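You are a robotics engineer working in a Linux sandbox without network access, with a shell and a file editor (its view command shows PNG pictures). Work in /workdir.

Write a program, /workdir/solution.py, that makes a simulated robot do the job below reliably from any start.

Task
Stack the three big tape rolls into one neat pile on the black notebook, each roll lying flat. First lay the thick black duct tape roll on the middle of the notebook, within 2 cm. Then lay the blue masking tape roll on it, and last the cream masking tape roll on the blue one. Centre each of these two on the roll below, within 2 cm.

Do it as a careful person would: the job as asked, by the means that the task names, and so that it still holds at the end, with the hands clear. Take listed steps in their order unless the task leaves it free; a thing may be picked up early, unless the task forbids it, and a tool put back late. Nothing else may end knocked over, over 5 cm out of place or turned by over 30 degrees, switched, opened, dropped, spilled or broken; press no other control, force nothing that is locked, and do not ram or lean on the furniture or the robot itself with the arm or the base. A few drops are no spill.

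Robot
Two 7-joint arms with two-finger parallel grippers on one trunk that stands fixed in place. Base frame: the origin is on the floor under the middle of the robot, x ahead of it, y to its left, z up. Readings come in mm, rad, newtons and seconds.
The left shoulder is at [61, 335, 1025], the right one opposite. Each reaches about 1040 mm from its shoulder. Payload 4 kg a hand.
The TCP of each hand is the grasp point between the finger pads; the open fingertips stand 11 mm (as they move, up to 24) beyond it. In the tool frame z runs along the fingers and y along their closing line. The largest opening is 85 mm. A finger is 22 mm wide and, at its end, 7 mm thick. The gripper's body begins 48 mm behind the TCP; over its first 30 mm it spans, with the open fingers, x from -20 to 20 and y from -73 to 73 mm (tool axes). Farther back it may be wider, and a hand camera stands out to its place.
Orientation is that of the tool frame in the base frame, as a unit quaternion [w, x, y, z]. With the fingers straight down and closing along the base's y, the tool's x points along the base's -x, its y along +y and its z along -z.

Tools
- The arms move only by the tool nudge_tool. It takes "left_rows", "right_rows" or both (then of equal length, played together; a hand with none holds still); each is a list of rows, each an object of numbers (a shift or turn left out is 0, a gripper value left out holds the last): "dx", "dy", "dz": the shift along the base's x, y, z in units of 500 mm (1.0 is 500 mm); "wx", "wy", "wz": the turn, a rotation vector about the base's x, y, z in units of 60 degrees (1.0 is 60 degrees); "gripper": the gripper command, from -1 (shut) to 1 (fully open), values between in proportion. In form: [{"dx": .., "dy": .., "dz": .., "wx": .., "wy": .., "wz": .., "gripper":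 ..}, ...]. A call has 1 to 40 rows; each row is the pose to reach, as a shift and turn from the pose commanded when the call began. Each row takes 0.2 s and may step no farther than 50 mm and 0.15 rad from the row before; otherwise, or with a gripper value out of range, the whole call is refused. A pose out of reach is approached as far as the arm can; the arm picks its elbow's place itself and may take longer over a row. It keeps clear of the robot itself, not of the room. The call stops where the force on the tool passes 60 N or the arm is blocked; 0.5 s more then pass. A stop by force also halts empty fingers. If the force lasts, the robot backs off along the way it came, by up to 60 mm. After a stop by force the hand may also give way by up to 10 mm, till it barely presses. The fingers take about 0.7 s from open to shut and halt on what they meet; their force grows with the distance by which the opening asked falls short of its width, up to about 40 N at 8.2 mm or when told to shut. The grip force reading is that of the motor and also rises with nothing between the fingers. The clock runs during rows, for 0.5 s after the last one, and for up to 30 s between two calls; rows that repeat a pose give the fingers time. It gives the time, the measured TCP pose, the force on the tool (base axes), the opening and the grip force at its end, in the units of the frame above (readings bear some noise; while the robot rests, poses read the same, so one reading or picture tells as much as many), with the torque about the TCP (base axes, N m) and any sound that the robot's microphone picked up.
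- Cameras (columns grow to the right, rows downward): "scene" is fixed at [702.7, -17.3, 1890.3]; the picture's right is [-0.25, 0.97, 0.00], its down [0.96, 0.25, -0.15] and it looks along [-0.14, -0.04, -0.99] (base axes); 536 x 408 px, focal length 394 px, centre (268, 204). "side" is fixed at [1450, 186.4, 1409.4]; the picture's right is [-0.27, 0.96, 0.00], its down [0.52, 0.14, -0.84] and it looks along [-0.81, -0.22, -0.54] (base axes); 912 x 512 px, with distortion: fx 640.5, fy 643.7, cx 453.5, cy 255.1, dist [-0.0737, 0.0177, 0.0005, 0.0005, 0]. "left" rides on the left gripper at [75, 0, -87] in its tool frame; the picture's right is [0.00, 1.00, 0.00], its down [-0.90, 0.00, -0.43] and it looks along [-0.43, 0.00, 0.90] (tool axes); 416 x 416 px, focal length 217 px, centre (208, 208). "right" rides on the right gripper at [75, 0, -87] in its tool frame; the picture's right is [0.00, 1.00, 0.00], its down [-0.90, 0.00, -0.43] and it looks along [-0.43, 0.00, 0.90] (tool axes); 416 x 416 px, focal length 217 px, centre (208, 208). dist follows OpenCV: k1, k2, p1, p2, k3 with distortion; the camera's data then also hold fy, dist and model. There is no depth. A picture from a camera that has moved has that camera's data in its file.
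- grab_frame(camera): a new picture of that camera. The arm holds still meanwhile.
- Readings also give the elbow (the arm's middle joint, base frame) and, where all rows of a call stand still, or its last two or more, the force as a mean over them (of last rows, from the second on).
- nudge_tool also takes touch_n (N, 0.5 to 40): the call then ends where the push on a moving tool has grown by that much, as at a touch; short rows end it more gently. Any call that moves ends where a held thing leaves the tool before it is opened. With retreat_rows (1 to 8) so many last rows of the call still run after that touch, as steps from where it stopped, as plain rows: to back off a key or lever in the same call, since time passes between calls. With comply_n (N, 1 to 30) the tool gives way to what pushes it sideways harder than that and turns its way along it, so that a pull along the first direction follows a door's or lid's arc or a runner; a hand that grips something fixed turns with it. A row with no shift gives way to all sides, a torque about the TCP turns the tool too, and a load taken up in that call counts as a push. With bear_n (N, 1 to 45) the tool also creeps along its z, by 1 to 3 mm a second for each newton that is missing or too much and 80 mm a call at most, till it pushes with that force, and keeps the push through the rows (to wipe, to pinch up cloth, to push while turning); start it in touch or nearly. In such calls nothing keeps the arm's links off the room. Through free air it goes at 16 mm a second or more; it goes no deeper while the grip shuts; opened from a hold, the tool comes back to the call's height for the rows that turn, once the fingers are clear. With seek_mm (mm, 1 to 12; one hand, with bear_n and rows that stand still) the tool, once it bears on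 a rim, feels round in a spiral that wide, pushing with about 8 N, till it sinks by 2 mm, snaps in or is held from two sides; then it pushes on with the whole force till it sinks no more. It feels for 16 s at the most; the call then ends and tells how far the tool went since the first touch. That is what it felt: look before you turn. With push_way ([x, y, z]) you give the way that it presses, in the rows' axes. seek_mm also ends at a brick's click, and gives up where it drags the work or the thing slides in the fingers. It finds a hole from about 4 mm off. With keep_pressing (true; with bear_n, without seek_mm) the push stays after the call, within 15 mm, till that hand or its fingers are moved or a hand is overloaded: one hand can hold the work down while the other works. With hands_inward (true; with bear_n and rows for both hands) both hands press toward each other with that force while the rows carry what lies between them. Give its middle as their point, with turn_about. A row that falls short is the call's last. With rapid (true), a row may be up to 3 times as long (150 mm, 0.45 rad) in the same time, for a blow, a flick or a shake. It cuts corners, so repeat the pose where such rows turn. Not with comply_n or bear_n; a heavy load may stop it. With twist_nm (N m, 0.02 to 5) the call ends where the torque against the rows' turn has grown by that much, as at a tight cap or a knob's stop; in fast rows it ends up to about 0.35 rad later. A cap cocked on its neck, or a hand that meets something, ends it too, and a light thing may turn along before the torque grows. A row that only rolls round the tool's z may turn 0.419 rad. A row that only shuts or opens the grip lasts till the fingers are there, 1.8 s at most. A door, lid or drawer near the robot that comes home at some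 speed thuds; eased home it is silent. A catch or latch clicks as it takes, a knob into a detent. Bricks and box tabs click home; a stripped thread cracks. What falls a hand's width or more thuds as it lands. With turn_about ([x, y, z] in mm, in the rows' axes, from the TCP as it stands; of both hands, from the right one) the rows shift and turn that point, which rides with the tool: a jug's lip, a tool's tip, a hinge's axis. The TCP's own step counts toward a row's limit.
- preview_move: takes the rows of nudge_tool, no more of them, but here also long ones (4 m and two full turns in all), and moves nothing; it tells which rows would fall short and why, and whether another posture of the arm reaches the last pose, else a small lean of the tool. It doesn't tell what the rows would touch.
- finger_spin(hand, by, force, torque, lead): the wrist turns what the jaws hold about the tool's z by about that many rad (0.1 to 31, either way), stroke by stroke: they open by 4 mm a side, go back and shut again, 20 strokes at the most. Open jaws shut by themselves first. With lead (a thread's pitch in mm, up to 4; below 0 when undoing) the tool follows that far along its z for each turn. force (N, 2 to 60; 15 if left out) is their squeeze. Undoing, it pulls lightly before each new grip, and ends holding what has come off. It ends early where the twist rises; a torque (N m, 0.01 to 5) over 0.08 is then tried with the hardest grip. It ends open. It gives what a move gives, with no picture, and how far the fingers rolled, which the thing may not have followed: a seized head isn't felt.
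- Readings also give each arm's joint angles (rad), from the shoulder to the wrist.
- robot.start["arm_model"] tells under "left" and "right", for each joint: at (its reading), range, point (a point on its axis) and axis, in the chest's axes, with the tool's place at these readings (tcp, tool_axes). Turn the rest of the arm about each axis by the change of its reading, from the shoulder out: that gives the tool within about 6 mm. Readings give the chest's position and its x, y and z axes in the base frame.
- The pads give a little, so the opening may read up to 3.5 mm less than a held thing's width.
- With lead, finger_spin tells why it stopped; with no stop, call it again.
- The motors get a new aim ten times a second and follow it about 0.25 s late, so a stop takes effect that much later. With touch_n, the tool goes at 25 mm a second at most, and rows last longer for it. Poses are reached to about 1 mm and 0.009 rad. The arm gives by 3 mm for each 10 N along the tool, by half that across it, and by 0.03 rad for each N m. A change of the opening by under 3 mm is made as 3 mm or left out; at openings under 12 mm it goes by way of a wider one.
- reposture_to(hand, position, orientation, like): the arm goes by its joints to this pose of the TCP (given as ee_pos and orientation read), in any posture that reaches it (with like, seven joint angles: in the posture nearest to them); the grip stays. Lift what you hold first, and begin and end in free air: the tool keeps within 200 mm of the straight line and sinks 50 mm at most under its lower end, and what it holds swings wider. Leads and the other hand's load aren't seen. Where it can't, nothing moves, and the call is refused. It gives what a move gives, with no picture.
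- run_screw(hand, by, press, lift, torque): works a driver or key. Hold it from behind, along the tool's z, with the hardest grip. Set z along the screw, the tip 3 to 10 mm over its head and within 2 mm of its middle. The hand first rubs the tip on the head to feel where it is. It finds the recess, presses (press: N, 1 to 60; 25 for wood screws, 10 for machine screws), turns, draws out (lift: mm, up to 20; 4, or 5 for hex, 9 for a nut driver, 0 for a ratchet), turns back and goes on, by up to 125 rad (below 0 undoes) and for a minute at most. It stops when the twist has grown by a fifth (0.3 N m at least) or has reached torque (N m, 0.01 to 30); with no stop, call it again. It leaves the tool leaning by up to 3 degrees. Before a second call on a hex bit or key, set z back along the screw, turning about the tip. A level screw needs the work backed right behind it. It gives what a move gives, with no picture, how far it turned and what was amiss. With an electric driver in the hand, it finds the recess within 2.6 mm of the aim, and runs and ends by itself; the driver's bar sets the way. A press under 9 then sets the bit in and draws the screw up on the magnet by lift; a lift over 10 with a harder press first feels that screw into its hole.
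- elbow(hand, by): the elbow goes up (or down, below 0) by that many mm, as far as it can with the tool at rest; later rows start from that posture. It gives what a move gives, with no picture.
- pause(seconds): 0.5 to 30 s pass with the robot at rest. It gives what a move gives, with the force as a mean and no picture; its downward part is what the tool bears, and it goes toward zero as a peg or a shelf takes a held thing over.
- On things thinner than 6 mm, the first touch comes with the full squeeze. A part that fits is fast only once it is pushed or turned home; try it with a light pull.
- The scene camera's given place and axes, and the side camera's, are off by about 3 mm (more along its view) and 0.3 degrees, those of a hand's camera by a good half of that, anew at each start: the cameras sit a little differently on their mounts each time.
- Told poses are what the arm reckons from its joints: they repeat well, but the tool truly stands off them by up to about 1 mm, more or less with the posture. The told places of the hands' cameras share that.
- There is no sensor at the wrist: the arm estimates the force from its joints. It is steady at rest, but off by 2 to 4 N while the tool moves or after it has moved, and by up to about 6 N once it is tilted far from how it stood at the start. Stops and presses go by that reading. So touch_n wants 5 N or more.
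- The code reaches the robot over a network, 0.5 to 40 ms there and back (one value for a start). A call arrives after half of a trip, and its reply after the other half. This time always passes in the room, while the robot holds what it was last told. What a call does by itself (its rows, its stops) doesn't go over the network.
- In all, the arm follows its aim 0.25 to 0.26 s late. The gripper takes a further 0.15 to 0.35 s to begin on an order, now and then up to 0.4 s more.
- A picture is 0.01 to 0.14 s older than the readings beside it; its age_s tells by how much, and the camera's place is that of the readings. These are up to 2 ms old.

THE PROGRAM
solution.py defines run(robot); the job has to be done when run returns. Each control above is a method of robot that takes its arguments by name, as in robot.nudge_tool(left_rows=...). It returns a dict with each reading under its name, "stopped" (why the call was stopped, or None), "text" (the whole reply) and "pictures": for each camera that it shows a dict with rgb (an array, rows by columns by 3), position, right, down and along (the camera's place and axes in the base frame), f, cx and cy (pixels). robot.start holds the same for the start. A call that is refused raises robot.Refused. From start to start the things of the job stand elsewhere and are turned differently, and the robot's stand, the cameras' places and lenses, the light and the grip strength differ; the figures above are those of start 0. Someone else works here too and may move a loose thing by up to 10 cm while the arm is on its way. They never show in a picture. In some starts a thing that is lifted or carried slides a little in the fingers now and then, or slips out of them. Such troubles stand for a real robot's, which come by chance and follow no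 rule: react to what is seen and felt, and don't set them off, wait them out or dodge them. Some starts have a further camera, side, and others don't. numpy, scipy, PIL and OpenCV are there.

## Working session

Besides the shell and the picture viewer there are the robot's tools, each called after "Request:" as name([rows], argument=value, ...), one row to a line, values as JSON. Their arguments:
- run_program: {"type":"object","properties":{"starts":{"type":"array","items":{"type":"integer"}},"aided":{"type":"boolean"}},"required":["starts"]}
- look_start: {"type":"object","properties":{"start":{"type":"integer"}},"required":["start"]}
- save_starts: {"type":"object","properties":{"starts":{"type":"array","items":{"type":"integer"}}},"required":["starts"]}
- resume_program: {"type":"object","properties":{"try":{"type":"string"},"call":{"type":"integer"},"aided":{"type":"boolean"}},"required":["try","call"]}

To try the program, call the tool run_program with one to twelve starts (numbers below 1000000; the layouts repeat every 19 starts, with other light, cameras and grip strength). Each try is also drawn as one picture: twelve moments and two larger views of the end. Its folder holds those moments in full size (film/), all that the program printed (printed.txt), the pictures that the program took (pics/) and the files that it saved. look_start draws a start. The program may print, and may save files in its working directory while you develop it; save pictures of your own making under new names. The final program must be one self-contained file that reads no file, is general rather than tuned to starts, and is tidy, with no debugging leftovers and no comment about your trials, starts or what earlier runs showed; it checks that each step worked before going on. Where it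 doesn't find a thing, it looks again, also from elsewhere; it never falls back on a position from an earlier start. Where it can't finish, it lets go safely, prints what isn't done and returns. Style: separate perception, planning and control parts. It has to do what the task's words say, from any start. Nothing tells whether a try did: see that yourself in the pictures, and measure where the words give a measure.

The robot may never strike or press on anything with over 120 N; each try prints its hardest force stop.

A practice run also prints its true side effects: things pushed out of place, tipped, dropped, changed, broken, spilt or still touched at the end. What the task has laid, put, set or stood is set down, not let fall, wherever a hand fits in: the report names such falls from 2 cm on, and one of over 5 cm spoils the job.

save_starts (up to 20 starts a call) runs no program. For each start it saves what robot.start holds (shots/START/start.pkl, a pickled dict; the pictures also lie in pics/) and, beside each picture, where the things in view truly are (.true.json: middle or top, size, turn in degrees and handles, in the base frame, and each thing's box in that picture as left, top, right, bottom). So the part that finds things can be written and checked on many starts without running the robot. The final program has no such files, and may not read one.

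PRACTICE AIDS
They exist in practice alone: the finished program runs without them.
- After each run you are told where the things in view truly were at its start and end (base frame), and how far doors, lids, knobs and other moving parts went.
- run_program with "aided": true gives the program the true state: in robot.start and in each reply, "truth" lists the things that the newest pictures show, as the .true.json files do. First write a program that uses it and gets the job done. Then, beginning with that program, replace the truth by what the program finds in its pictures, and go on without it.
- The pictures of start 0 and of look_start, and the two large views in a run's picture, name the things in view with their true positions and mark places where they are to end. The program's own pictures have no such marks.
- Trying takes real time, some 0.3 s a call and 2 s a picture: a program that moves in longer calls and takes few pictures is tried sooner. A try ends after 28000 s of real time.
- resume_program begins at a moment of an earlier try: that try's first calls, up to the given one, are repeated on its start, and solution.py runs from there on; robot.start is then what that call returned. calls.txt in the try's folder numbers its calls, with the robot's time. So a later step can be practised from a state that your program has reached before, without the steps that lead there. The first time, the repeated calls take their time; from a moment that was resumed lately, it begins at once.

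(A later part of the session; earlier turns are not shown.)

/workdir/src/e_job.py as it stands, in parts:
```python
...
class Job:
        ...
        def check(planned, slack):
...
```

```bash
cd /workdir && cat src/c_plan.py src/d_ctl.py
```

```text
# ======================================================================
# Planning
# ======================================================================

OPEN, ON_WALL = 47.0, 21.0      # finger openings: astride a roll's wall, and shut on it
CENTRED = 12.0                  # measured offset that is accepted; the task allows 20
CLUTTER_HEIGHT = 38.0
TRAVEL_HEIGHT = 170.0           # of an empty hand's TCP over the table: clears the whole pile
LEANS = np.radians([25, 30, 35, 40, 45])
TURNS = np.radians(np.arange(-70, 71, 10))      # of the hand's heading from straight outward

# Outer points of the half-open hand and its camera, in the tool frame.
HAND_POINTS = np.array([(x, side * y, z) for side in (1, -1) for xs, y, z in (
    ((-11, 11), 11, 23), ((-11, 11), 31, 21), ((-12, 12), 33, 0), ((-14, 14), 50, -20),
    ((-20, 20), 70, -48), ((-35, 35), 73, -80), ((90,), 45, -72), ((-45,), 20, -120)) for x in xs], float)


def hand_axes(heading, lean):
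    """Tool axes with the fingers leaning from straight down toward heading, the camera ahead."""
    ahead = bearing(heading)
    z = np.sin(lean) * ahead - np.cos(lean) * UP
    x = np.cos(lean) * ahead + np.sin(lean) * UP
    return np.column_stack([x, np.cross(z, x), z])


class Arm:
    """What one arm can reach, from the robot's own model of it."""

    def __init__(self, name, start):
        model = start["arm_model"][name]
        points = np.array(model["point"])
        chest = Pose(np.array(start["chest position"]), np.array(start["chest axes"]).T)
        self.name = name
        self.shoulder = chest.to_base([*points[0, :2], points[1, 2]])
        self.hand_length = np.linalg.norm(model["tcp"] - points[5])
        self.span = np.linalg.norm(points[3] - points[1]) + np.linalg.norm(points[5] - points[3])
        self.roll_sense = np.sign(np.dot(model["axis"][6], model["tool_axes"][2]))

    def outward(self, point):
        return np.arctan2(point[1] - self.shoulder[1], point[0] - self.shoulder[0])

    def strain(self, *poses):
        """0 well within reach, growing toward its limits, infinite beyond them."""
        reaches = [np.linalg.norm(pose.backed(self.hand_length).position - self.shoulder) for pose in poses]
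        if max(reaches) > self.span - 12 or min(reaches) < 0.39 * self.span:
            return np.inf
        return ramp(max(reaches), self.span - 55, self.span - 12)

    def rest_pose(self):
        side = np.sign(self.shoulder[1])
        return Pose(self.shoulder + [340.0, side * 210.0, -25.0], hand_axes(side * 0.4, LEANS[0]))

    def way_to_rest(self, pose, last_joint):
        """Two poses that lead to rest, rolling the way that takes the last joint to mid range."""
        rest = self.rest_pose()
        change = pose.axes.T @ rest.axes
        turn = np.arctan2(change[1, 0] - change[0, 1], change[0, 0] + change[1, 1])
        turn = min(turn + 2 * np.pi * np.arange(-1, 2), key=lambda t: abs(last_joint + self.roll_sense * t))
        halfway = pose.axes @ Rotation.from_rotvec(turn / 2 * UP).as_matrix()
        return Pose((pose.position + rest.position) / 2, halfway), rest

    def view_pose(self, point, height):
        """A pose whose camera looks down on the point from about this height over it."""
        def pose(lean, setback):
            axes = hand_axes(self.outward(point), lean)
            return Pose(point - setback * bearing(self.outward(point)), axes).backed(height - 110)
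        options = [(lean, setback) for lean in LEANS for setback in (20, 60, 100, -30, -80)]
        cost, best = min((self.strain(pose(*option)) + 0.1 * rank, option) for rank, option in enumerate(options))
        return pose(*best) if np.isfinite(cost) else None


@dataclass(frozen=True)
class Grasp:
    """A way to take a roll by its wall; side tells on which side of the fingers its middle is."""
    arm: Arm
    lean: float
    side: int
    heading: float

    def depth(self, kind):
        """How far the fingers' lowest corner goes down the wall."""
        return min(HEIGHT[kind] - 4.5, 40 * np.cos(self.lean) - 3 * np.sin(self.lean) - 5)

    def pose(self, roll):
        tilt, depth = upright(roll.axis), self.depth(roll.kind)
        axes = tilt @ hand_axes(self.heading, self.lean)
        tip = (roll.top - (depth - 11 * np.sin(self.lean)) * roll.axis
               + depth * np.tan(self.lean) / 2 * (tilt @ bearing(self.heading))
               - self.side * (RADIUS[roll.kind] - 11) * axes[:, 1])
        return Pose(tip, axes).backed(fingertip(ON_WALL))

    def near_pose(self, roll):
        """The grasp, drawn back till the fingers are just over the roll."""
        return self.pose(roll).backed((self.depth(roll.kind) + 10) / np.cos(self.lean))


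def drawn_clear(world, pose):
    """A pose at a roll, drawn back to where the camera has the whole roll in view."""
    short = world.table + TRAVEL_HEIGHT - pose.position[2]
    back = pose.backed(np.clip(short / max(-pose.axes[2, 2], 0.1), 130.0, 190.0))
    return back.shifted(max(0.0, world.table + TRAVEL_HEIGHT - back.position[2]) * UP)


def holding_pose(held, foot, heading, lean):
    """The tool pose that has the held roll (given in the tool frame) level, its foot at foot."""
    axes = hand_axes(heading, lean)
    axis = axes @ held.axis
    if np.arccos(min(axis[2], 1.0)) > LEVEL / 2:
        axes = upright(axis).T @ axes
    return Pose(foot - axes @ held.foot, axes)


def obstacles(world, points, without=None):
    """For each thing on the table, its level distance from the points and the height of its top."""
    yield world.things[BOOK].gap(points), world.table + BOOK_HEIGHT
    for roll in world.rolls():
        if roll.kind != without:
            radius = RADIUS[roll.kind] + HEIGHT[roll.kind] / 2 * np.sin(roll.tilt)
            yield (level_distance(points, (roll.top + roll.foot) / 2) - radius,
                   roll.top[2] + RADIUS[roll.kind] * np.sin(roll.tilt))


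def clutter_gap(world, points):
    near = world.clutter[level_distance(world.clutter, points.mean(axis=0)) < 150 + np.ptp(points, axis=0).max()]
    return level_distance(points[:, None], near).min(axis=1, initial=np.inf)


def crowding(world, pose, kind):
    """A cost for the hand coming close to anything but this roll on its way to the pose."""
    points = np.vstack([pose.backed(back).to_base(HAND_POINTS) for back in (0, 25, 50)])
    gap = min(gaps[points[:, 2] < top + 1].min(initial=np.inf) for gaps, top in obstacles(world, points, kind))
    loose = clutter_gap(world, points)[points[:, 2] < world.table + CLUTTER_HEIGHT].min(initial=np.inf)
    return (1.5 * (1 - ramp(gap, 4, 25)) + 10 * (1 - ramp(gap, -10, 4)) + 2 * (1 - ramp(loose, 0, 15))
            + 2 * max(0.0, world.table + 1 - points[:, 2].min()))


def carry_height(world, kind, start, end):
    """The height at which a roll's foot clears everything between start and end."""
    points = np.linspace(start, end, 25)
    tops = [top + 12 for gaps, top in obstacles(world, points) if gaps.min() < RADIUS[kind] + 18]
    return max([world.table + CLUTTER_HEIGHT + 6, *tops])


def over_table(world, points):
    """Which points are surely over the table: among the things' first places, or just past them."""
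    homes = np.array(world.homes)[:, :2]
    spread = [(-8.0, 0.0), (110.0, 0.0), (20.0, 60.0), (20.0, -60.0)]
    sides = ConvexHull(np.vstack([homes + shift for shift in spread])).equations
    return np.all(points[..., :2] @ sides[:, :2].T + sides[:, 2] <= 0, axis=-1)


def is_settled(world, kind):
    """Whether this roll and those under it lie flat and centred, each on what it should."""
    if kind == BOOK:
        return True
    roll, below = world.things.get(kind), world.things.get(BELOW[kind])
    return bool(roll and below and roll.tilt < 1.5 * LEVEL and abs(roll.foot[2] - below.top[2]) < 9
                and level_distance(roll.foot, below.top) < CENTRED and is_settled(world, BELOW[kind]))


def in_the_way(world, kind):
    """The rolls that keep this one from being taken or laid on the pile, uppermost first."""
    goal = world.things[BELOW[kind]].top
    over = [roll.kind for roll in world.covering(world.things[kind])] if kind in world.things else []
    return [roll.kind for roll in world.rolls() if roll.kind != kind and not is_settled(world, roll.kind)
            and (roll.kind in over or level_distance(roll.top, goal) < RADIUS[roll.kind] + RADIUS[kind] + 8
                 and roll.top[2] + RADIUS[roll.kind] * np.sin(roll.tilt) > goal[2] - 5)]


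def next_move(world):
    """The roll to move next and whether it goes on the pile (or else aside); None when done."""
    kind = next((kind for kind in ORDER if not is_settled(world, kind)), None)
    if kind is None:
        return None
    blockers = in_the_way(world, kind)
    if not blockers:
        return kind, True
    kind = blockers[0]
    while world.covering(world.things[kind]):
        kind = world.covering(world.things[kind])[0].kind
    return kind, False


def grasp_options(world, arm, lean, side, roll):
    """(cost, grasp) for each heading with which the arm reaches this roll."""
    for turn in TURNS:
        grasp = Grasp(arm, lean, side, arm.outward(roll.top) + turn)
        pose = grasp.pose(roll)
        strain = arm.strain(pose, pose.shifted(70 * UP), drawn_clear(world, pose))
        if np.isfinite(strain):
            yield strain + turn ** 2 + crowding(world, pose, roll.kind), grasp


def cheapest(options):
    return min(options, key=lambda option: option[0], default=(np.inf, None))


def choose_grasp(world, arms, roll, goal):
    """The best grasp of the roll, and whether it also reaches the goal (the roll's foot there)."""
    options = []
    for arm in arms:
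        for side in (1, -1):
            for lean in LEANS:
                cost, grasp = cheapest(grasp_options(world, arm, lean, side, roll))
                laying = 0.0
                if grasp and goal is not None:
                    laid = Roll(roll.kind, goal + HEIGHT[roll.kind] * UP)
                    laying = cheapest(grasp_options(world, arm, lean, side, laid))[0]
                options.append((cost + 2 * lean + min(laying, 8.0), (grasp, np.isfinite(laying))))
    cost, choice = cheapest(options)
    if not np.isfinite(cost):
        raise Trouble(f"the {TITLE[roll.kind]} is out of reach")
    return choice


def choose_laying(world, grasp, held, foot, heading):
    """The tool pose, turned little from heading, that lays the held roll at foot; or None."""
    def options():
        for turn in TURNS:
            way = grasp.arm.outward(foot) + turn
            pose = holding_pose(held, foot, way, grasp.lean)
            strain = grasp.arm.strain(pose, pose.shifted(40 * UP), drawn_clear(world, pose))
            if np.isfinite(strain):
                yield strain + turn ** 2 + 0.5 * (way - heading) ** 2 + crowding(world, pose, held.kind), pose
    return cheapest(options())[1]


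def choose_lookout(world, grasp, held, tool, view, target, rise):
    """A tool pose beside the target, over the table, from which the camera sees past the held roll.

    The view, taken at the pose tool, tells which part of the picture is free.
    """
    start, outline = tool.to_base(held.foot), target.outline()
    height = max(target.top[2] + 15, world.table + CLUTTER_HEIGHT + 15) + rise

    def options():
        for way in bearing(np.arange(24) * np.pi / 12):
            foot = np.array([*(target.top + 145 * way)[:2], height])
            lowest = carry_height(world, held.kind, start, foot)
            foot[2] = max(height, carry_height(world, held.kind, foot, foot))
            cost = (level_distance(start, foot) / 400 + (lowest - world.table) / 50
                    + 5 * (not over_table(world, foot)))
            for turn in TURNS:
                pose = holding_pose(held, foot, grasp.arm.outward(foot) + turn, grasp.lean)
                strain = grasp.arm.strain(pose, pose.shifted((lowest - foot[2]) * UP))
                if np.isfinite(strain):
                    seen = view.share_seen(tool.to_base(pose.to_local(outline)))
                    yield cost + 0.5 * strain + 0.5 * turn ** 2 + 4 * (1 - seen), pose
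    return cheapest(options())[1]


def choose_free_spot(world, arms, grasp, held, start):
    """A bare place near start for the held roll, if possible one from which it can reach the pile."""
    kind, pile = held.kind, world.things[BOOK].top
    spots = plane_grid(Pose(np.array([*WORKSPACE[0], world.table]), np.eye(3)), WORKSPACE[1], 30.0).reshape(-1, 3)
    spots = spots[over_table(world, spots)]
    gap = np.min([clutter_gap(world, spots), *(gaps for gaps, _ in obstacles(world, spots))], axis=0) - RADIUS[kind]
    costs = level_distance(spots, start) / 150 + 3 * (1 - ramp(gap, 10, 50))
    spots = [spots[i] for i in np.argsort(costs) if gap[i] > 10]

    def reaches(arm, foot, lean):
        laid = Roll(kind, foot + HEIGHT[kind] * UP)
        return any(grasp_options(world, arm, lean, grasp.side, laid))

    spots = [spot for spot in spots if reaches(grasp.arm, spot, grasp.lean)]
    pilers = [(arm, lean) for arm in arms for lean in LEANS if reaches(arm, pile + 70 * UP, lean)]
    handy = (spot for spot in spots if any(reaches(arm, spot, lean) for arm, lean in pilers))
    return next(handy, spots[0] if spots else None)


# ======================================================================
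# Control
# ======================================================================

FAST, CARRY, CREEP = 45.0, 28.0, 2.0    # mm for each row


class Hand:
    """Moves one hand and gives its readings and pictures."""

    def __init__(self, robot, name, readings):
        self.robot, self.name, self.readings = robot, name, readings
        self.aim = self.pose

    @property
    def pose(self):
        w, x, y, z = self.readings[f"{self.name}_orientation"]
        return Pose(np.array(self.readings[f"{self.name}_ee_pos"], float),
                    Rotation.from_quat([x, y, z, w]).as_matrix())

    @property
    def opening(self):
        return self.readings[f"{self.name}_gripper_width"]

    @property
    def last_joint(self):
        return self.readings[f"{self.name}_joint angles"][6]

    def holds_wall(self):
        return 12.0 < self.opening < 34.0

    def view(self):
        return take_view(self.robot, self.name).without_fingers(self.pose, self.opening)

    def _nudge(self, rows, **options):
        reply = self.robot.nudge_tool(**{f"{self.name}_rows": rows}, **options)
        self.readings.update(reply)
        return reply["stopped"]

    def set_opening(self, opening):
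        self._nudge([{"gripper": 2 * opening / 85.0 - 1}] * 3)

    def move(self, goal, step=FAST, touch=None):
        """Go straight to the goal, easing in and out; tell whether the hand got there unhindered."""
        start = self.aim
        shift = goal.position - start.position
        turn = Rotation.from_matrix(goal.axes @ start.axes.T).as_rotvec()
        count = int(np.ceil(1.25 * max(np.linalg.norm(shift) / step, np.linalg.norm(turn) / (0.003 * max(step, 20)), 1)))
        even = np.linspace(0, 1, count + 1)
        shares = (even + even ** 2 * (3 - 2 * even)) / 2
        way = np.concatenate([shift / 500.0, turn / np.radians(60)])
        options = {"touch_n": touch} if touch else {}
        for first in range(0, count, 40):
            rows = [dict(zip(("dx", "dy", "dz", "wx", "wy", "wz"), map(float, (share - shares[first]) * way)))
                    for share in shares[first + 1:first + 41]]
            if self._nudge(rows, **options):
                self.aim = self.pose
                return False
        self.aim = goal
        return self.miss(goal) < 3.0

    def miss(self, goal):
        """How far the hand is from a pose, a turn counted at 100 mm from the TCP."""
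        turn = Rotation.from_matrix(goal.axes @ self.pose.axes.T).magnitude()
        return max(np.linalg.norm(goal.position - self.pose.position), 100 * turn)

    def ease_off(self):
        """Stop pressing on what the hand has met."""
        if self.miss(self.aim) > 1.5:
            self.move(self.pose, CARRY)

    def go(self, goal, step=FAST):
        """Move through free air, with a second try if the hand ends off the goal."""
        loaded = self.holds_wall()
        for _ in range(2):
            if self.move(goal, step):
                return
            if loaded and not self.holds_wall():
                return
            if self.miss(goal) > 12.0:
                self.aim = self.pose
        if self.miss(goal) > 12.0:
            raise Setback(f"the {self.name} hand fell short of a pose")

    def travel(self, goal, height):
        """Go to the goal without dipping under this height on the way across."""
        def lifted(pose):
            return pose.shifted(max(0.0, height - pose.position[2]) * UP)
        for pose in (lifted(self.aim), lifted(goal), goal):
            if self.miss(pose) > 3.0:
                self.go(pose)


def take_view(robot, camera):
    return View(robot.grab_frame(camera=camera)["pictures"][camera])
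```

```bash
cd /workdir && cat src/e_job.py src/z_dev.py build.sh
```

```text
# ======================================================================
# The job
# ======================================================================

MAX_ROUNDS = 30


class Job:
    """Looks, makes the one move that the pile needs next, checks it, and so on."""

    def __init__(self, robot):
        self.robot = robot
        readings = dict(robot.start)
        self.hands = {name: Hand(robot, name, readings) for name in HANDS}
        self.arms = [Arm(name, robot.start) for name in HANDS]
        self.fixed_cameras = [name for name in ("scene", "side") if name in robot.start["pictures"]]
        self.tracker = Tracker()
        self.world = self.tracker.world
        self.arm = None         # the arm that is out over the table; the other rests
        self.grasp = None       # how the roll in its hand was taken
        self.held = None        # that roll, in the tool frame

    @property
    def hand(self):
        return self.hands[self.arm.name]

    def do(self):
        self.get_ready()
        for _ in range(MAX_ROUNDS):
            try:
                if self.world.doubted:
                    self.look_for(next(n for n in (*reversed(ORDER), BOOK) if n in self.world.doubted))
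                elif next_move(self.world):
                    self.transfer(*next_move(self.world))
                elif self.still_stands():
                    return
            except Setback as setback:
                print(f"Trying again: {setback}.")
                self.free_hand()
        raise Trouble("too many tries have failed")

    # ---- Arms ---------------------------------------------------------

    def get_ready(self):
        """Take both arms out of the cameras' way and find all four things."""
        for arm in self.arms:
            hand = self.hands[arm.name]
            for pose in arm.way_to_rest(hand.pose, hand.last_joint):
                hand.go(pose)
            hand.set_opening(OPEN)
        missing = {BOOK, *ORDER}
        for view in self.wide_views():
            missing -= self.tracker.survey(view, missing)
            if not missing:
                break
        else:
            raise Trouble("not found: " + ", ".join(TITLE[name] for name in sorted(missing)))
        self.tracker.map_clutter(view)
        self.world.doubted = {BOOK} | {roll.kind for roll in self.world.rolls() if roll.score < SURE}
        for name in sorted(self.world.doubted):
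            self.look_for(name)
        self.world.homes = [thing.top for thing in self.world.things.values()]

    def rest(self):
        if self.arm:
            self.hand.travel(self.arm.rest_pose(), self.travel_height())
            self.arm = None

    def travel_height(self):
        return self.arms[0].rest_pose().position[2] if self.world.table is None else self.world.table + TRAVEL_HEIGHT

    def bring(self, arm, pose):
        """Bring this arm's empty hand to a pose; the other one goes to rest first."""
        if arm is not self.arm:
            self.rest()
            self.arm = arm
        self.hand.travel(pose, self.travel_height())

    # ---- Looking ------------------------------------------------------

    def wide_views(self):
        """Views of the whole table: the fixed cameras first, then the hands' from on high."""
        self.rest()
        for camera in self.fixed_cameras:
            yield take_view(self.robot, camera)
        for arm in self.arms:
            for heading in np.sign(arm.shoulder[1]) * np.array([0.35, -0.1, -0.55]):
                self.bring(arm, Pose(arm.shoulder + 600 * bearing(heading) - 15 * UP, hand_axes(heading, LEANS[1])))
                yield self.hand.view()

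    def look(self):
        """Update the held roll and the things near the hand; give the view and what it showed."""
        view = self.tracker.corrected(self.hand.view(), self.arm.name)
        if self.held:
            roll = self.tracker.find_held(view, self.held.in_base(self.hand.pose))
            if not roll:
                raise Setback(f"the {TITLE[self.held.kind]} is not in the hand as it should be")
            self.held = roll.in_tool(self.hand.pose)
            view = view.without_rolls([roll])
        return view, self.tracker.update(view)

    def look_closely(self, name):
        """Look at the place where this thing is believed to be; tell whether it is there."""
        point = np.array([*self.world.things[name].top[:2], self.world.table + 40])
        for arm in sorted(self.arms, key=lambda arm: level_distance(arm.shoulder, point) - 150 * (arm is self.arm)):
            pose = arm.view_pose(point, 280.0)
            if pose:
                self.bring(arm, pose)
                self.world.doubted.add(name)
                self.look()
                if name not in self.world.doubted:
                    return True
        return False

    def look_for(self, name):
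        """Find a thing that is not where it was, or may not be."""
        if self.look_closely(name):
            return
        for view in self.wide_views():
            if self.tracker.survey(view, {name}) and self.look_closely(name):
                return
        raise Trouble(f"the {TITLE[name]} is not to be found")

    def still_stands(self):
        """With both hands clear, make sure that nothing has changed since the last close look."""
        self.rest()
        probe = Tracker()
        probe.world.table = self.world.table
        probe.survey(take_view(self.robot, "scene"), {ORDER[-1]})
        top = probe.world.things.get(ORDER[-1])
        if not top or level_distance(top.top, self.world.things[ORDER[-1]].top) > 25:
            self.look_for(ORDER[-1])
            self.rest()
        return not self.world.doubted and next_move(self.world) is None

    # ---- Moving a roll ------------------------------------------------

    def transfer(self, kind, to_pile):
        goal = self.world.things[BELOW[kind]].top if to_pile else None
        grasp, direct = choose_grasp(self.world, self.arms, self.world.things[kind], goal)
        self.approach(grasp, kind, to_pile)
        view = self.pick(grasp, kind)
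        if to_pile and direct:
            self.put_on_pile(view)
        else:
            self.put_aside()

    def approach(self, grasp, kind, to_pile):
        """Bring the open fingers just over the roll, watching that it stays where it was."""
        def check(planned, slack):
            roll = self.world.things[kind]
            if kind not in self.look()[1]:
                self.world.doubted.add(kind)
                raise Setback(f"the {TITLE[kind]} is not where it was")
            if self.tracker.read_table(self.arm.name, kind):
                self.look()
            roll = self.world.things[kind]
            if np.linalg.norm(roll.top - planned.top) > slack or roll.axis @ planned.axis < np.cos(2 * LEVEL):
                raise Setback(f"the {TITLE[kind]} lies otherwise than planned")
            if self.world.doubted or next_move(self.world) != (kind, to_pile):
                raise Setback("the things on the table have changed")
            return roll

        roll = self.world.things[kind]
        self.bring(grasp.arm, drawn_clear(self.world, grasp.pose(roll)))
        roll = check(roll, 30.0)
        self.hand.go(grasp.near_pose(roll))
        check(roll, 6.0)

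    def pick(self, grasp, kind):
        """Take the roll and lift it off; give the view of it in the hand."""
        hand, roll = self.hand, self.world.things[kind]
        pose = grasp.pose(roll)
        if not hand.move(pose, 5.0, touch=10):
            short = hand.miss(pose)
            if short > 7.0:
                raise Setback(f"the fingers met something over the {TITLE[kind]}")
            hand.go(pose.backed(short + 5.0))
        hand.set_opening(0.0)
        if not hand.holds_wall():
            self.world.doubted.add(kind)
            raise Setback(f"the fingers missed the {TITLE[kind]}")
        self.grasp, self.held = grasp, roll.in_tool(hand.pose)
        del self.world.things[kind]
        lowest = roll.foot[2] - RADIUS[kind] * np.sin(roll.tilt)
        rise = max(carry_height(self.world, kind, roll.foot, roll.foot) - lowest, 15.0)
        self.carry(hand.aim.shifted(rise * UP))
        return self.look()[0]

    def carry(self, pose):
        self.hand.go(pose, CARRY)
        if not self.hand.holds_wall():
            raise Setback(f"the {TITLE[self.held.kind]} slipped out")

    def carry_across(self, pose):
        """Carry the roll to a pose: up if need be, across no higher than it must, then up or down."""
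        start, end = (tool.to_base(self.held.foot) for tool in (self.hand.aim, pose))
        height = max(carry_height(self.world, self.held.kind, start, end), min(start[2], end[2]))
        if height > start[2] + 4:
            self.carry(self.hand.aim.shifted((height - start[2]) * UP))
        self.carry(pose.shifted((height - end[2]) * UP))
        if abs(height - end[2]) > 2:
            self.carry(pose)

    def laying_pose(self, foot):
        heading = np.arctan2(*self.hand.pose.axes[1::-1, 0])
        return choose_laying(self.world, self.grasp, self.held, foot, heading)

    def put_on_pile(self, view):
        """Sight the pile from beside it, move over it, look once more and lay the roll."""
        world, kind = self.world, self.held.kind
        below = BELOW[kind]
        for attempt in range(4):
            lookout = choose_lookout(world, self.grasp, self.held, self.hand.pose, view,
                                     world.things[below], 25.0 * attempt)
            if not lookout:
                break
            self.carry_across(lookout)
            view, seen = self.look()
            if below not in seen and not self.confirm_from_afar(below):
                continue
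            foot = world.things[below].top
            pose = self.laying_pose(foot)
            if not pose or not is_settled(world, below) or in_the_way(world, kind):
                break
            self.carry_across(pose.shifted(14 * UP))
            view, _ = self.look()
            if level_distance(world.things[below].top, foot) < 8 and self.lay(foot):
                return
        raise Setback(f"the {TITLE[kind]} cannot be laid on the {TITLE[below]} as things are")

    def confirm_from_afar(self, name):
        """Whether the scene camera sees this thing where it was; if elsewhere, that is noted."""
        old = self.world.things[name]
        if not self.tracker.survey(take_view(self.robot, "scene").without_rolls(
                [self.held.in_base(self.hand.pose)]), {name}):
            return False
        new = self.world.things[name]
        if level_distance(new.top, old.top) < 18 and name not in self.world.doubted:
            self.world.things[name] = old
            return True
        self.world.things[name] = replace(new, top=np.array([*new.top[:2], old.top[2]]))
        self.world.doubted.add(name)
        return False

    def put_aside(self):
        start = self.hand.pose.to_base(self.held.foot)
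        foot = choose_free_spot(self.world, self.arms, self.grasp, self.held, start)
        pose = None if foot is None else self.laying_pose(foot)
        if pose:
            self.carry_across(pose.shifted(14 * UP))
        if not (pose and self.lay(foot)):
            raise Setback(f"the {TITLE[self.held.kind]} could not be set aside")

    def lay(self, foot):
        """Lower the roll onto foot and let go; False, the roll still held, if it doesn't bear there."""
        hand = self.hand
        over = hand.aim.shifted((foot - hand.aim.to_base(self.held.foot)) * [1, 1, 0])
        if hand.miss(over) > 2.0:
            self.carry(over)
        gap = over.to_base(self.held.foot)[2] - foot[2]
        touched = not hand.move(over.shifted(-(gap + 8) * UP), CREEP, touch=6)
        hand.ease_off()
        if hand.holds_wall():
            self.look()
            if not touched or hand.pose.to_base(self.held.foot)[2] > foot[2] + 7:
                self.carry(over)
                return False
        self.let_go()
        self.look()
        return True

    def let_go(self):
        """Open the fingers and draw them out along their own line."""
        hand = self.hand
        if self.held:
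            roll = self.held.in_base(hand.pose)
            self.world.things[roll.kind] = roll
            self.world.doubted.add(roll.kind)
            self.held = None
        if abs(hand.opening - OPEN) > 4:
            hand.set_opening(OPEN)
        if hand.pose.position[2] < self.travel_height() - 5:
            hand.go(hand.aim.backed(50.0), CARRY)
            hand.go(drawn_clear(self.world, hand.aim.backed(-50.0)))

    def free_hand(self):
        """After a setback: set down what is still held, and get the hand open and clear."""
        if self.arm is None:
            return
        hand = self.hand
        if self.held and hand.holds_wall():
            try:
                self.put_aside()
                return
            except Setback:
                drop = hand.pose.position[2] - self.world.table
                hand.move(hand.aim.shifted(-drop * UP), 2 * CREEP, touch=6)
                hand.ease_off()
        self.let_go()

    # ---- Giving up ----------------------------------------------------

    def give_up(self, reason):
        try:
            self.free_hand()
            self.rest()
        except (Trouble, self.robot.Refused) as trouble:
            print(f"The hand could not be taken to rest: {trouble}.")
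        for kind in ORDER:
            if kind in self.world.doubted or not is_settled(self.world, kind):
                print(f"Not done: the {TITLE[kind]} is not known to lie centred on the {TITLE[BELOW[kind]]}.")
        print(f"Stopped because {reason}.")


def run(robot):
    job = Job(robot)
    try:
        job.do()
    except (Trouble, robot.Refused) as trouble:
        job.give_up(trouble)
    else:
        print("The three rolls are piled on the notebook.")


# ---- development wrapper (not part of the final program) ----
import pickle as _pk, time as _tm
_run = run
class _Spy:
    def __init__(s, r):
        s._r = r; s.start = r.start; s.Refused = r.Refused; s.log = []; s.f = open('detail.txt', 'w'); s.read = dict(r.start); s.n = 0
    def say(s, *a): print(*a, file=s.f, flush=True)
    def nudge_tool(s, **k):
        rep = s._r.nudge_tool(**k); s.read.update(rep); s.n += 1
        h = 'left' if 'left_rows' in k else 'right'; rows = k[h + '_rows']
        import inspect
        who = '<'.join(f.function for f in inspect.stack()[2:7] if f.function not in ('do', 'run', '<module>', 'move', 'go'))
        s.say(f"#{s.n} {rep['clock']:.1f} {h[0]} n{len(rows)} {who} p{np.round(rep[h + '_ee_pos']).astype(int).tolist()} F{rep[h + '_wrist_force']} w{rep[h + '_gripper_width']} q{np.round(rep[h + '_joint angles'], 1).tolist()}", (rep['stopped'] or '')[:75], *[l for l in rep['text'].splitlines() if not l.startswith(('left', 'right', 'clock', 'chest', 'stopped'))])
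        return rep
    def grab_frame(s, camera):
        rep = s._r.grab_frame(camera=camera); s.n += 1
        tr = [t for t in rep.get('truth', []) if t['name'] in ('duct tape', 'notebook', 'masking tape')]
        s.log.append(dict(n=s.n, cam=camera, pic=dict(rep['pictures'][camera]), truth=tr, read={k: v for k, v in s.read.items() if k not in ('pictures', 'truth', 'text', 'arm_model')}))
        s.say(f"#{s.n} pic {camera}", *[f"T:{t['name'][:4]}{np.round(t['centre']).astype(int).tolist()}t{t['tilt']}" for t in tr])
        return rep
def run(robot):
    spy = _Spy(robot); look = Job.look
    def d(t): return f"{np.round(t.top).astype(int).tolist()}" + (f"t{np.degrees(t.tilt):.0f}" if isinstance(t, Roll) else '') + f"s{t.score:.2f}"
    def look2(self):
        import copy
        before = copy.deepcopy((self.world, self.held, self.tracker.table_readings))
        try:
            v, seen = look(self)
        finally:
            spy.log[-1]['state'] = [{k: (vars(x) if hasattr(x, 'score') else x) for k, x in dict(before[0].things, held=before[1]).items()}, before[0].table, before[0].doubted, before[2]]
        spy.say('     ', *[f"{k}{d(t)}" for k, t in self.world.things.items() if k in seen], f"HELD{d(self.held.in_base(self.hand.pose))} tool{np.round(self.held.top, 1).tolist()}" if self.held else '', f"doubt{self.world.doubted}" if self.world.doubted else '', f"table {self.world.table:.1f}")
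        return v, seen
    Job.look = look2
    t = _tm.process_time()
    try:
        _run(spy)
    finally:
        spy.say('cpu', _tm.process_time() - t)
        _pk.dump(spy.log, open('log.pkl', 'wb'))
#!/bin/bash
cd /workdir
cat src/a_head.py src/b_perc.py src/c_plan.py src/d_ctl.py src/e_job.py > core.py
if [ "$1" = dev ]; then cat core.py src/z_dev.py > solution.py; else cp core.py solution.py; fi
python3 -c "import ast;ast.parse(open('solution.py').read())"
```

```bash
cd /workdir && ls runs runs/006_start4 && cut -c1-260 runs/006_start4/detail.txt | sed 's/ q\[.*\]//' | tail -75
```

```text
runs:
002_start0
003_start0
004_start1
004_start11
004_start15
004_start16
004_start2
004_start3
004_start4
004_start7
005_start0
006_start16
006_start2
006_start4

runs/006_start4:
calls.txt
detail.txt
film
film.png
log.pkl
pics
printed.txt
solution.py
#28 56.1 r n3 set_opening<let_go<lay<put_on_pile<transfer p[738, 124, 773] F[0.1, -1.2, 0.8] w47.6 
#29 57.2 r n3 let_go<lay<put_on_pile p[719, 108, 815] F[0.1, -0.8, -0.7] w47.6 
#30 58.5 r n3 let_go<lay<put_on_pile p[689, 82, 885] F[-0.6, -0.3, 0.5] w47.6 
#31 pic right T:duct[773, 95, 747]t0 T:note[773, 97, 716]t0 T:mask[648, 330, 722]t0 T:mask[736, 519, 722]t0
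      blue[646, 329, 738]t0s0.89 notebook[771, 93, 724]s0.77 duct[771, 94, 773]t0s0.98   table 711.5
#32 65.2 r n20 travel<rest<bring p[399, -540, 1000] F[-0.1, 0.1, -0.5] w47.6 
#33 67.3 l n8 travel<bring<approach p[577, 374, 882] F[-0.4, 0.2, 0.2] w47.3 
#34 pic left T:duct[773, 95, 747]t0 T:note[773, 97, 716]t0 T:mask[648, 330, 722]t0 T:mask[736, 519, 722]t0
      blue[647, 331, 736]t0s0.98 cream[735, 519, 735]t0s0.98   table 711.5
#35 pic left T:duct[773, 95, 747]t0 T:note[773, 97, 716]t0 T:mask[648, 330, 722]t0 T:mask[736, 519, 722]t0
      blue[647, 331, 736]t0s0.98 cream[735, 519, 735]t0s0.98   table 711.2
#36 69.0 l n4 approach<transfer p[628, 376, 771] F[-0.3, -0.9, 1.0] w47.3 
#37 pic left T:duct[773, 95, 747]t0 T:note[773, 97, 716]t0 T:mask[648, 330, 722]t0 T:mask[736, 519, 722]t0
      blue[646, 332, 734]t0s0.97 cream[735, 521, 735]t0s0.96   table 711.2
#38 71.5 l n9 pick<transfer p[641, 377, 739] F[-1.4, 0.6, 0.2] w47.3 
#39 73.2 l n3 set_opening<pick<transfer p[641, 377, 740] F[-0.5, 1.3, 0.1] w18.4 
#40 74.3 l n3 carry<pick<transfer p[641, 376, 785] F[-0.2, -0.1, -2.4] w19.0 
#41 pic left T:duct[773, 95, 747]t0 T:note[773, 97, 716]t0 T:mask[650, 332, 762]t10 T:mask[736, 519, 722]t0
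      cream[735, 520, 735]t0s0.96 HELD[646, 332, 768]t15s0.96 tool[-3.0, 44.4, 17.0]  table 711.2
#42 75.6 l n2 carry<carry_across<put_on_pile p[642, 377, 796] F[-0.9, 0.1, -2.0] w18.0 
#43 77.5 l n7 carry<carry_across<put_on_pile p[712, 265, 787] F[-0.7, 1.6, -0.4] w18.0 
#44 78.6 l n2 carry<carry_across<put_on_pile p[711, 265, 820] F[-3.7, 0.5, 0.0] w18.0 
#45 pic left T:duct[773, 95, 747]t0 T:note[773, 97, 716]t0 T:mask[700, 217, 807]t9 T:mask[736, 519, 722]t0
      notebook[770, 97, 724]s0.60 duct[771, 94, 770]t0s0.98 HELD[699, 221, 819]t10s0.94 tool[-0.2, 44.3, 11.4]  table 711.2
#46 81.2 l n7 carry<carry_across<put_on_pile p[782, 137, 818] F[-1.9, 0.4, 0.0] w18.0 
#47 pic left T:duct[773, 95, 747]t0 T:note[773, 97, 716]t0 T:mask[772, 92, 797]t1 T:mask[736, 519, 722]t0
      notebook[773, 98, 724]s0.56 HELD[771, 94, 809]t0s0.94 tool[-0.3, 44.0, 11.5]  table 711.2
#48 85.0 l n14 lay<put_on_pile<transfer p[782, 137, 804] F[-2.3, -0.7, -0.9] w18.0 stopped in row 14 (left hand): the force on the tool changed by as much as 
#49 pic left T:duct[773, 95, 747]t0 T:note[773, 97, 716]t0 T:mask[772, 92, 783]t0 T:mask[736, 519, 722]t0
      HELD[771, 94, 796]t1s0.96 tool[-0.0, 43.8, 11.1]  table 711.2
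#50 87.3 l n3 set_opening<let_go<lay<put_on_pile<transfer p[782, 137, 804] F[-1.0, 0.2, 0.0] w46.9 
#51 88.4 l n3 let_go<lay<put_on_pile p[770, 145, 851] F[-1.4, -0.7, 1.3] w46.9 
#52 89.7 l n3 let_go<lay<put_on_pile p[749, 156, 929] F[-1.1, 1.7, -0.9] w46.9 
#53 pic left T:duct[773, 95, 747]t0 T:note[773, 97, 716]t0 T:mask[772, 92, 783]t0 T:mask[736, 519, 722]t0
      notebook[772, 95, 724]s0.78 blue[772, 94, 796]t0s0.98   table 711.2
#54 94.7 l n12 travel<bring<approach p[655, 544, 881] F[0.2, 0.3, 0.1] w46.9 
#55 pic left T:duct[773, 95, 747]t0 T:note[773, 97, 716]t0 T:mask[772, 92, 783]t0 T:mask[736, 519, 722]t0
      cream[735, 520, 735]t0s0.98   table 711.2
#56 96.1 l n4 approach<transfer p[704, 558, 771] F[0.2, -1.5, -0.3] w46.9 
#57 pic left T:duct[773, 95, 747]t0 T:note[773, 97, 716]t0 T:mask[772, 92, 783]t0 T:mask[729, 470, 723]t0
      cream[731, 489, 736]t0s0.96   table 711.2
#58 97.3 l n3 let_go<free_hand p[684, 553, 817] F[0.3, -0.3, -1.3] w46.9 
#59 98.5 l n3 let_go<free_hand p[651, 543, 890] F[0.8, -0.2, -0.1] w46.9 
#60 101.0 l n2 travel<bring<approach p[651, 518, 882] F[0.2, -0.8, -1.7] w46.9 
#61 pic left T:duct[773, 95, 747]t0 T:note[773, 97, 716]t0 T:mask[772, 92, 783]t0 T:mask[724, 433, 722]t0
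      cream[722, 436, 734]t0s0.98   table 711.2
#62 103.5 l n2 travel<bring<approach p[644, 470, 882] F[0.3, -0.5, -1.2] w46.9 
#63 pic left T:duct[773, 95, 747]t0 T:note[773, 97, 716]t0 T:mask[772, 92, 783]t0 T:mask[724, 433, 722]t0
      cream[723, 433, 735]t0s0.98   table 711.2
#64 104.8 l n4 approach<transfer p[696, 474, 771] F[-0.7, 0.7, 1.3] w46.9 
#65 pic left T:duct[773, 95, 747]t0 T:note[773, 97, 716]t0 T:mask[772, 92, 783]t0 T:mask[724, 433, 722]t0
      cream[722, 434, 736]t0s0.95   table 711.2
#66 107.2 l n9 pick<transfer p[710, 478, 741] F[-1.0, -1.5, 1.0] w46.9 
#67 109.0 l n3 set_opening<pick<transfer p[710, 478, 741] F[-0.9, -2.0, 1.5] w20.1 
#68 109.9 l n2 carry<pick<transfer p[710, 478, 785] F[0.5, -0.2, -1.3] w20.1 
#69 pic left T:duct[773, 95, 747]t0 T:note[773, 97, 716]t0 T:mask[772, 92, 783]t0 T:mask[723, 434, 767]t0
      HELD[721, 435, 780]t1s0.96 tool[1.7, 43.5, 7.1]  table 711.2
#70 112.9 l n11 carry<carry_across<put_on_pile p[681, 239, 786] F[2.6, 0.6, 0.5] w20.1 
#71 114.0 l n3 carry<carry_across<put_on_pile p[681, 239, 842] F[-1.5, -0.8, -3.1] w20.1 
#72 pic left T:duct[773, 95, 747]t0 T:note[773, 97, 716]t0 T:mask[772, 92, 783]t0 T:mask[669, 195, 824]t0
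      notebook[771, 98, 724]s0.65 blue[771, 94, 795]t0s0.87 HELD[668, 197, 836]t1s0.96 tool[1.0, 43.9, 7.1]  table 711.2
#73 116.6 l n7 carry<carry_across<put_on_pile p[781, 137, 839] F[-1.9, 0.4, -1.2] w20.1 
#74 pic left T:duct[773, 95, 747]t0 T:note[773, 97, 716]t0 T:mask[772, 92, 783]t0 T:mask[772, 92, 821]t0
      HELD[771, 94, 833]t1s0.96 tool[1.4, 43.9, 7.2]  table 711.2
#75 119.8 l n14 lay<put_on_pile<transfer p[781, 137, 827] F[-0.4, -0.9, 1.8] w20.1 stopped in row 11 (left hand): the force on the tool changed by as much as 
#76 pic left T:duct[773, 95, 747]t0 T:note[773, 97, 716]t0 T:mask[772, 92, 783]t0 T:mask[772, 92, 809]t0
      HELD[771, 94, 820]t1s0.96 tool[1.3, 43.9, 7.4]  table 711.2
#77 122.0 l n3 set_opening<let_go<lay<put_on_pile<transfer p[781, 137, 827] F[0.5, -0.4, 0.3] w47.3 
#78 123.2 l n3 let_go<lay<put_on_pile p[760, 144, 872] F[0.0, 1.0, -0.3] w47.3 
#79 124.3 l n3 let_go<lay<put_on_pile p[729, 154, 945] F[-1.3, 1.0, -0.9] w47.3 
#80 pic left T:duct[773, 95, 747]t0 T:note[773, 97, 716]t0 T:mask[772, 92, 783]t0 T:mask[771, 93, 808]t0
      notebook[772, 95, 724]s0.74 cream[771, 94, 822]t0s0.98   table 711.2
#81 128.3 l n15 travel<rest<still_stands p[399, 540, 1000] F[-0.1, -1.0, -0.8] w47.3 
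#82 pic scene T:duct[773, 95, 747]t0 T:note[773, 97, 716]t0 T:mask[772, 92, 783]t0 T:mask[771, 93, 808]t0
cpu 19.964664103
```

```bash
cd /workdir && python3 - <<'E'
p='src/e_job.py'
s=open(p).read()
s=s.replace('''        def check(planned, slack):
            roll = self.world.things[kind]
            if kind not in''','''        def check(planned, slack):
            if kind not in''')
open(p,'w').write(s)
E
./build.sh dev
```

```text
(no output)
```

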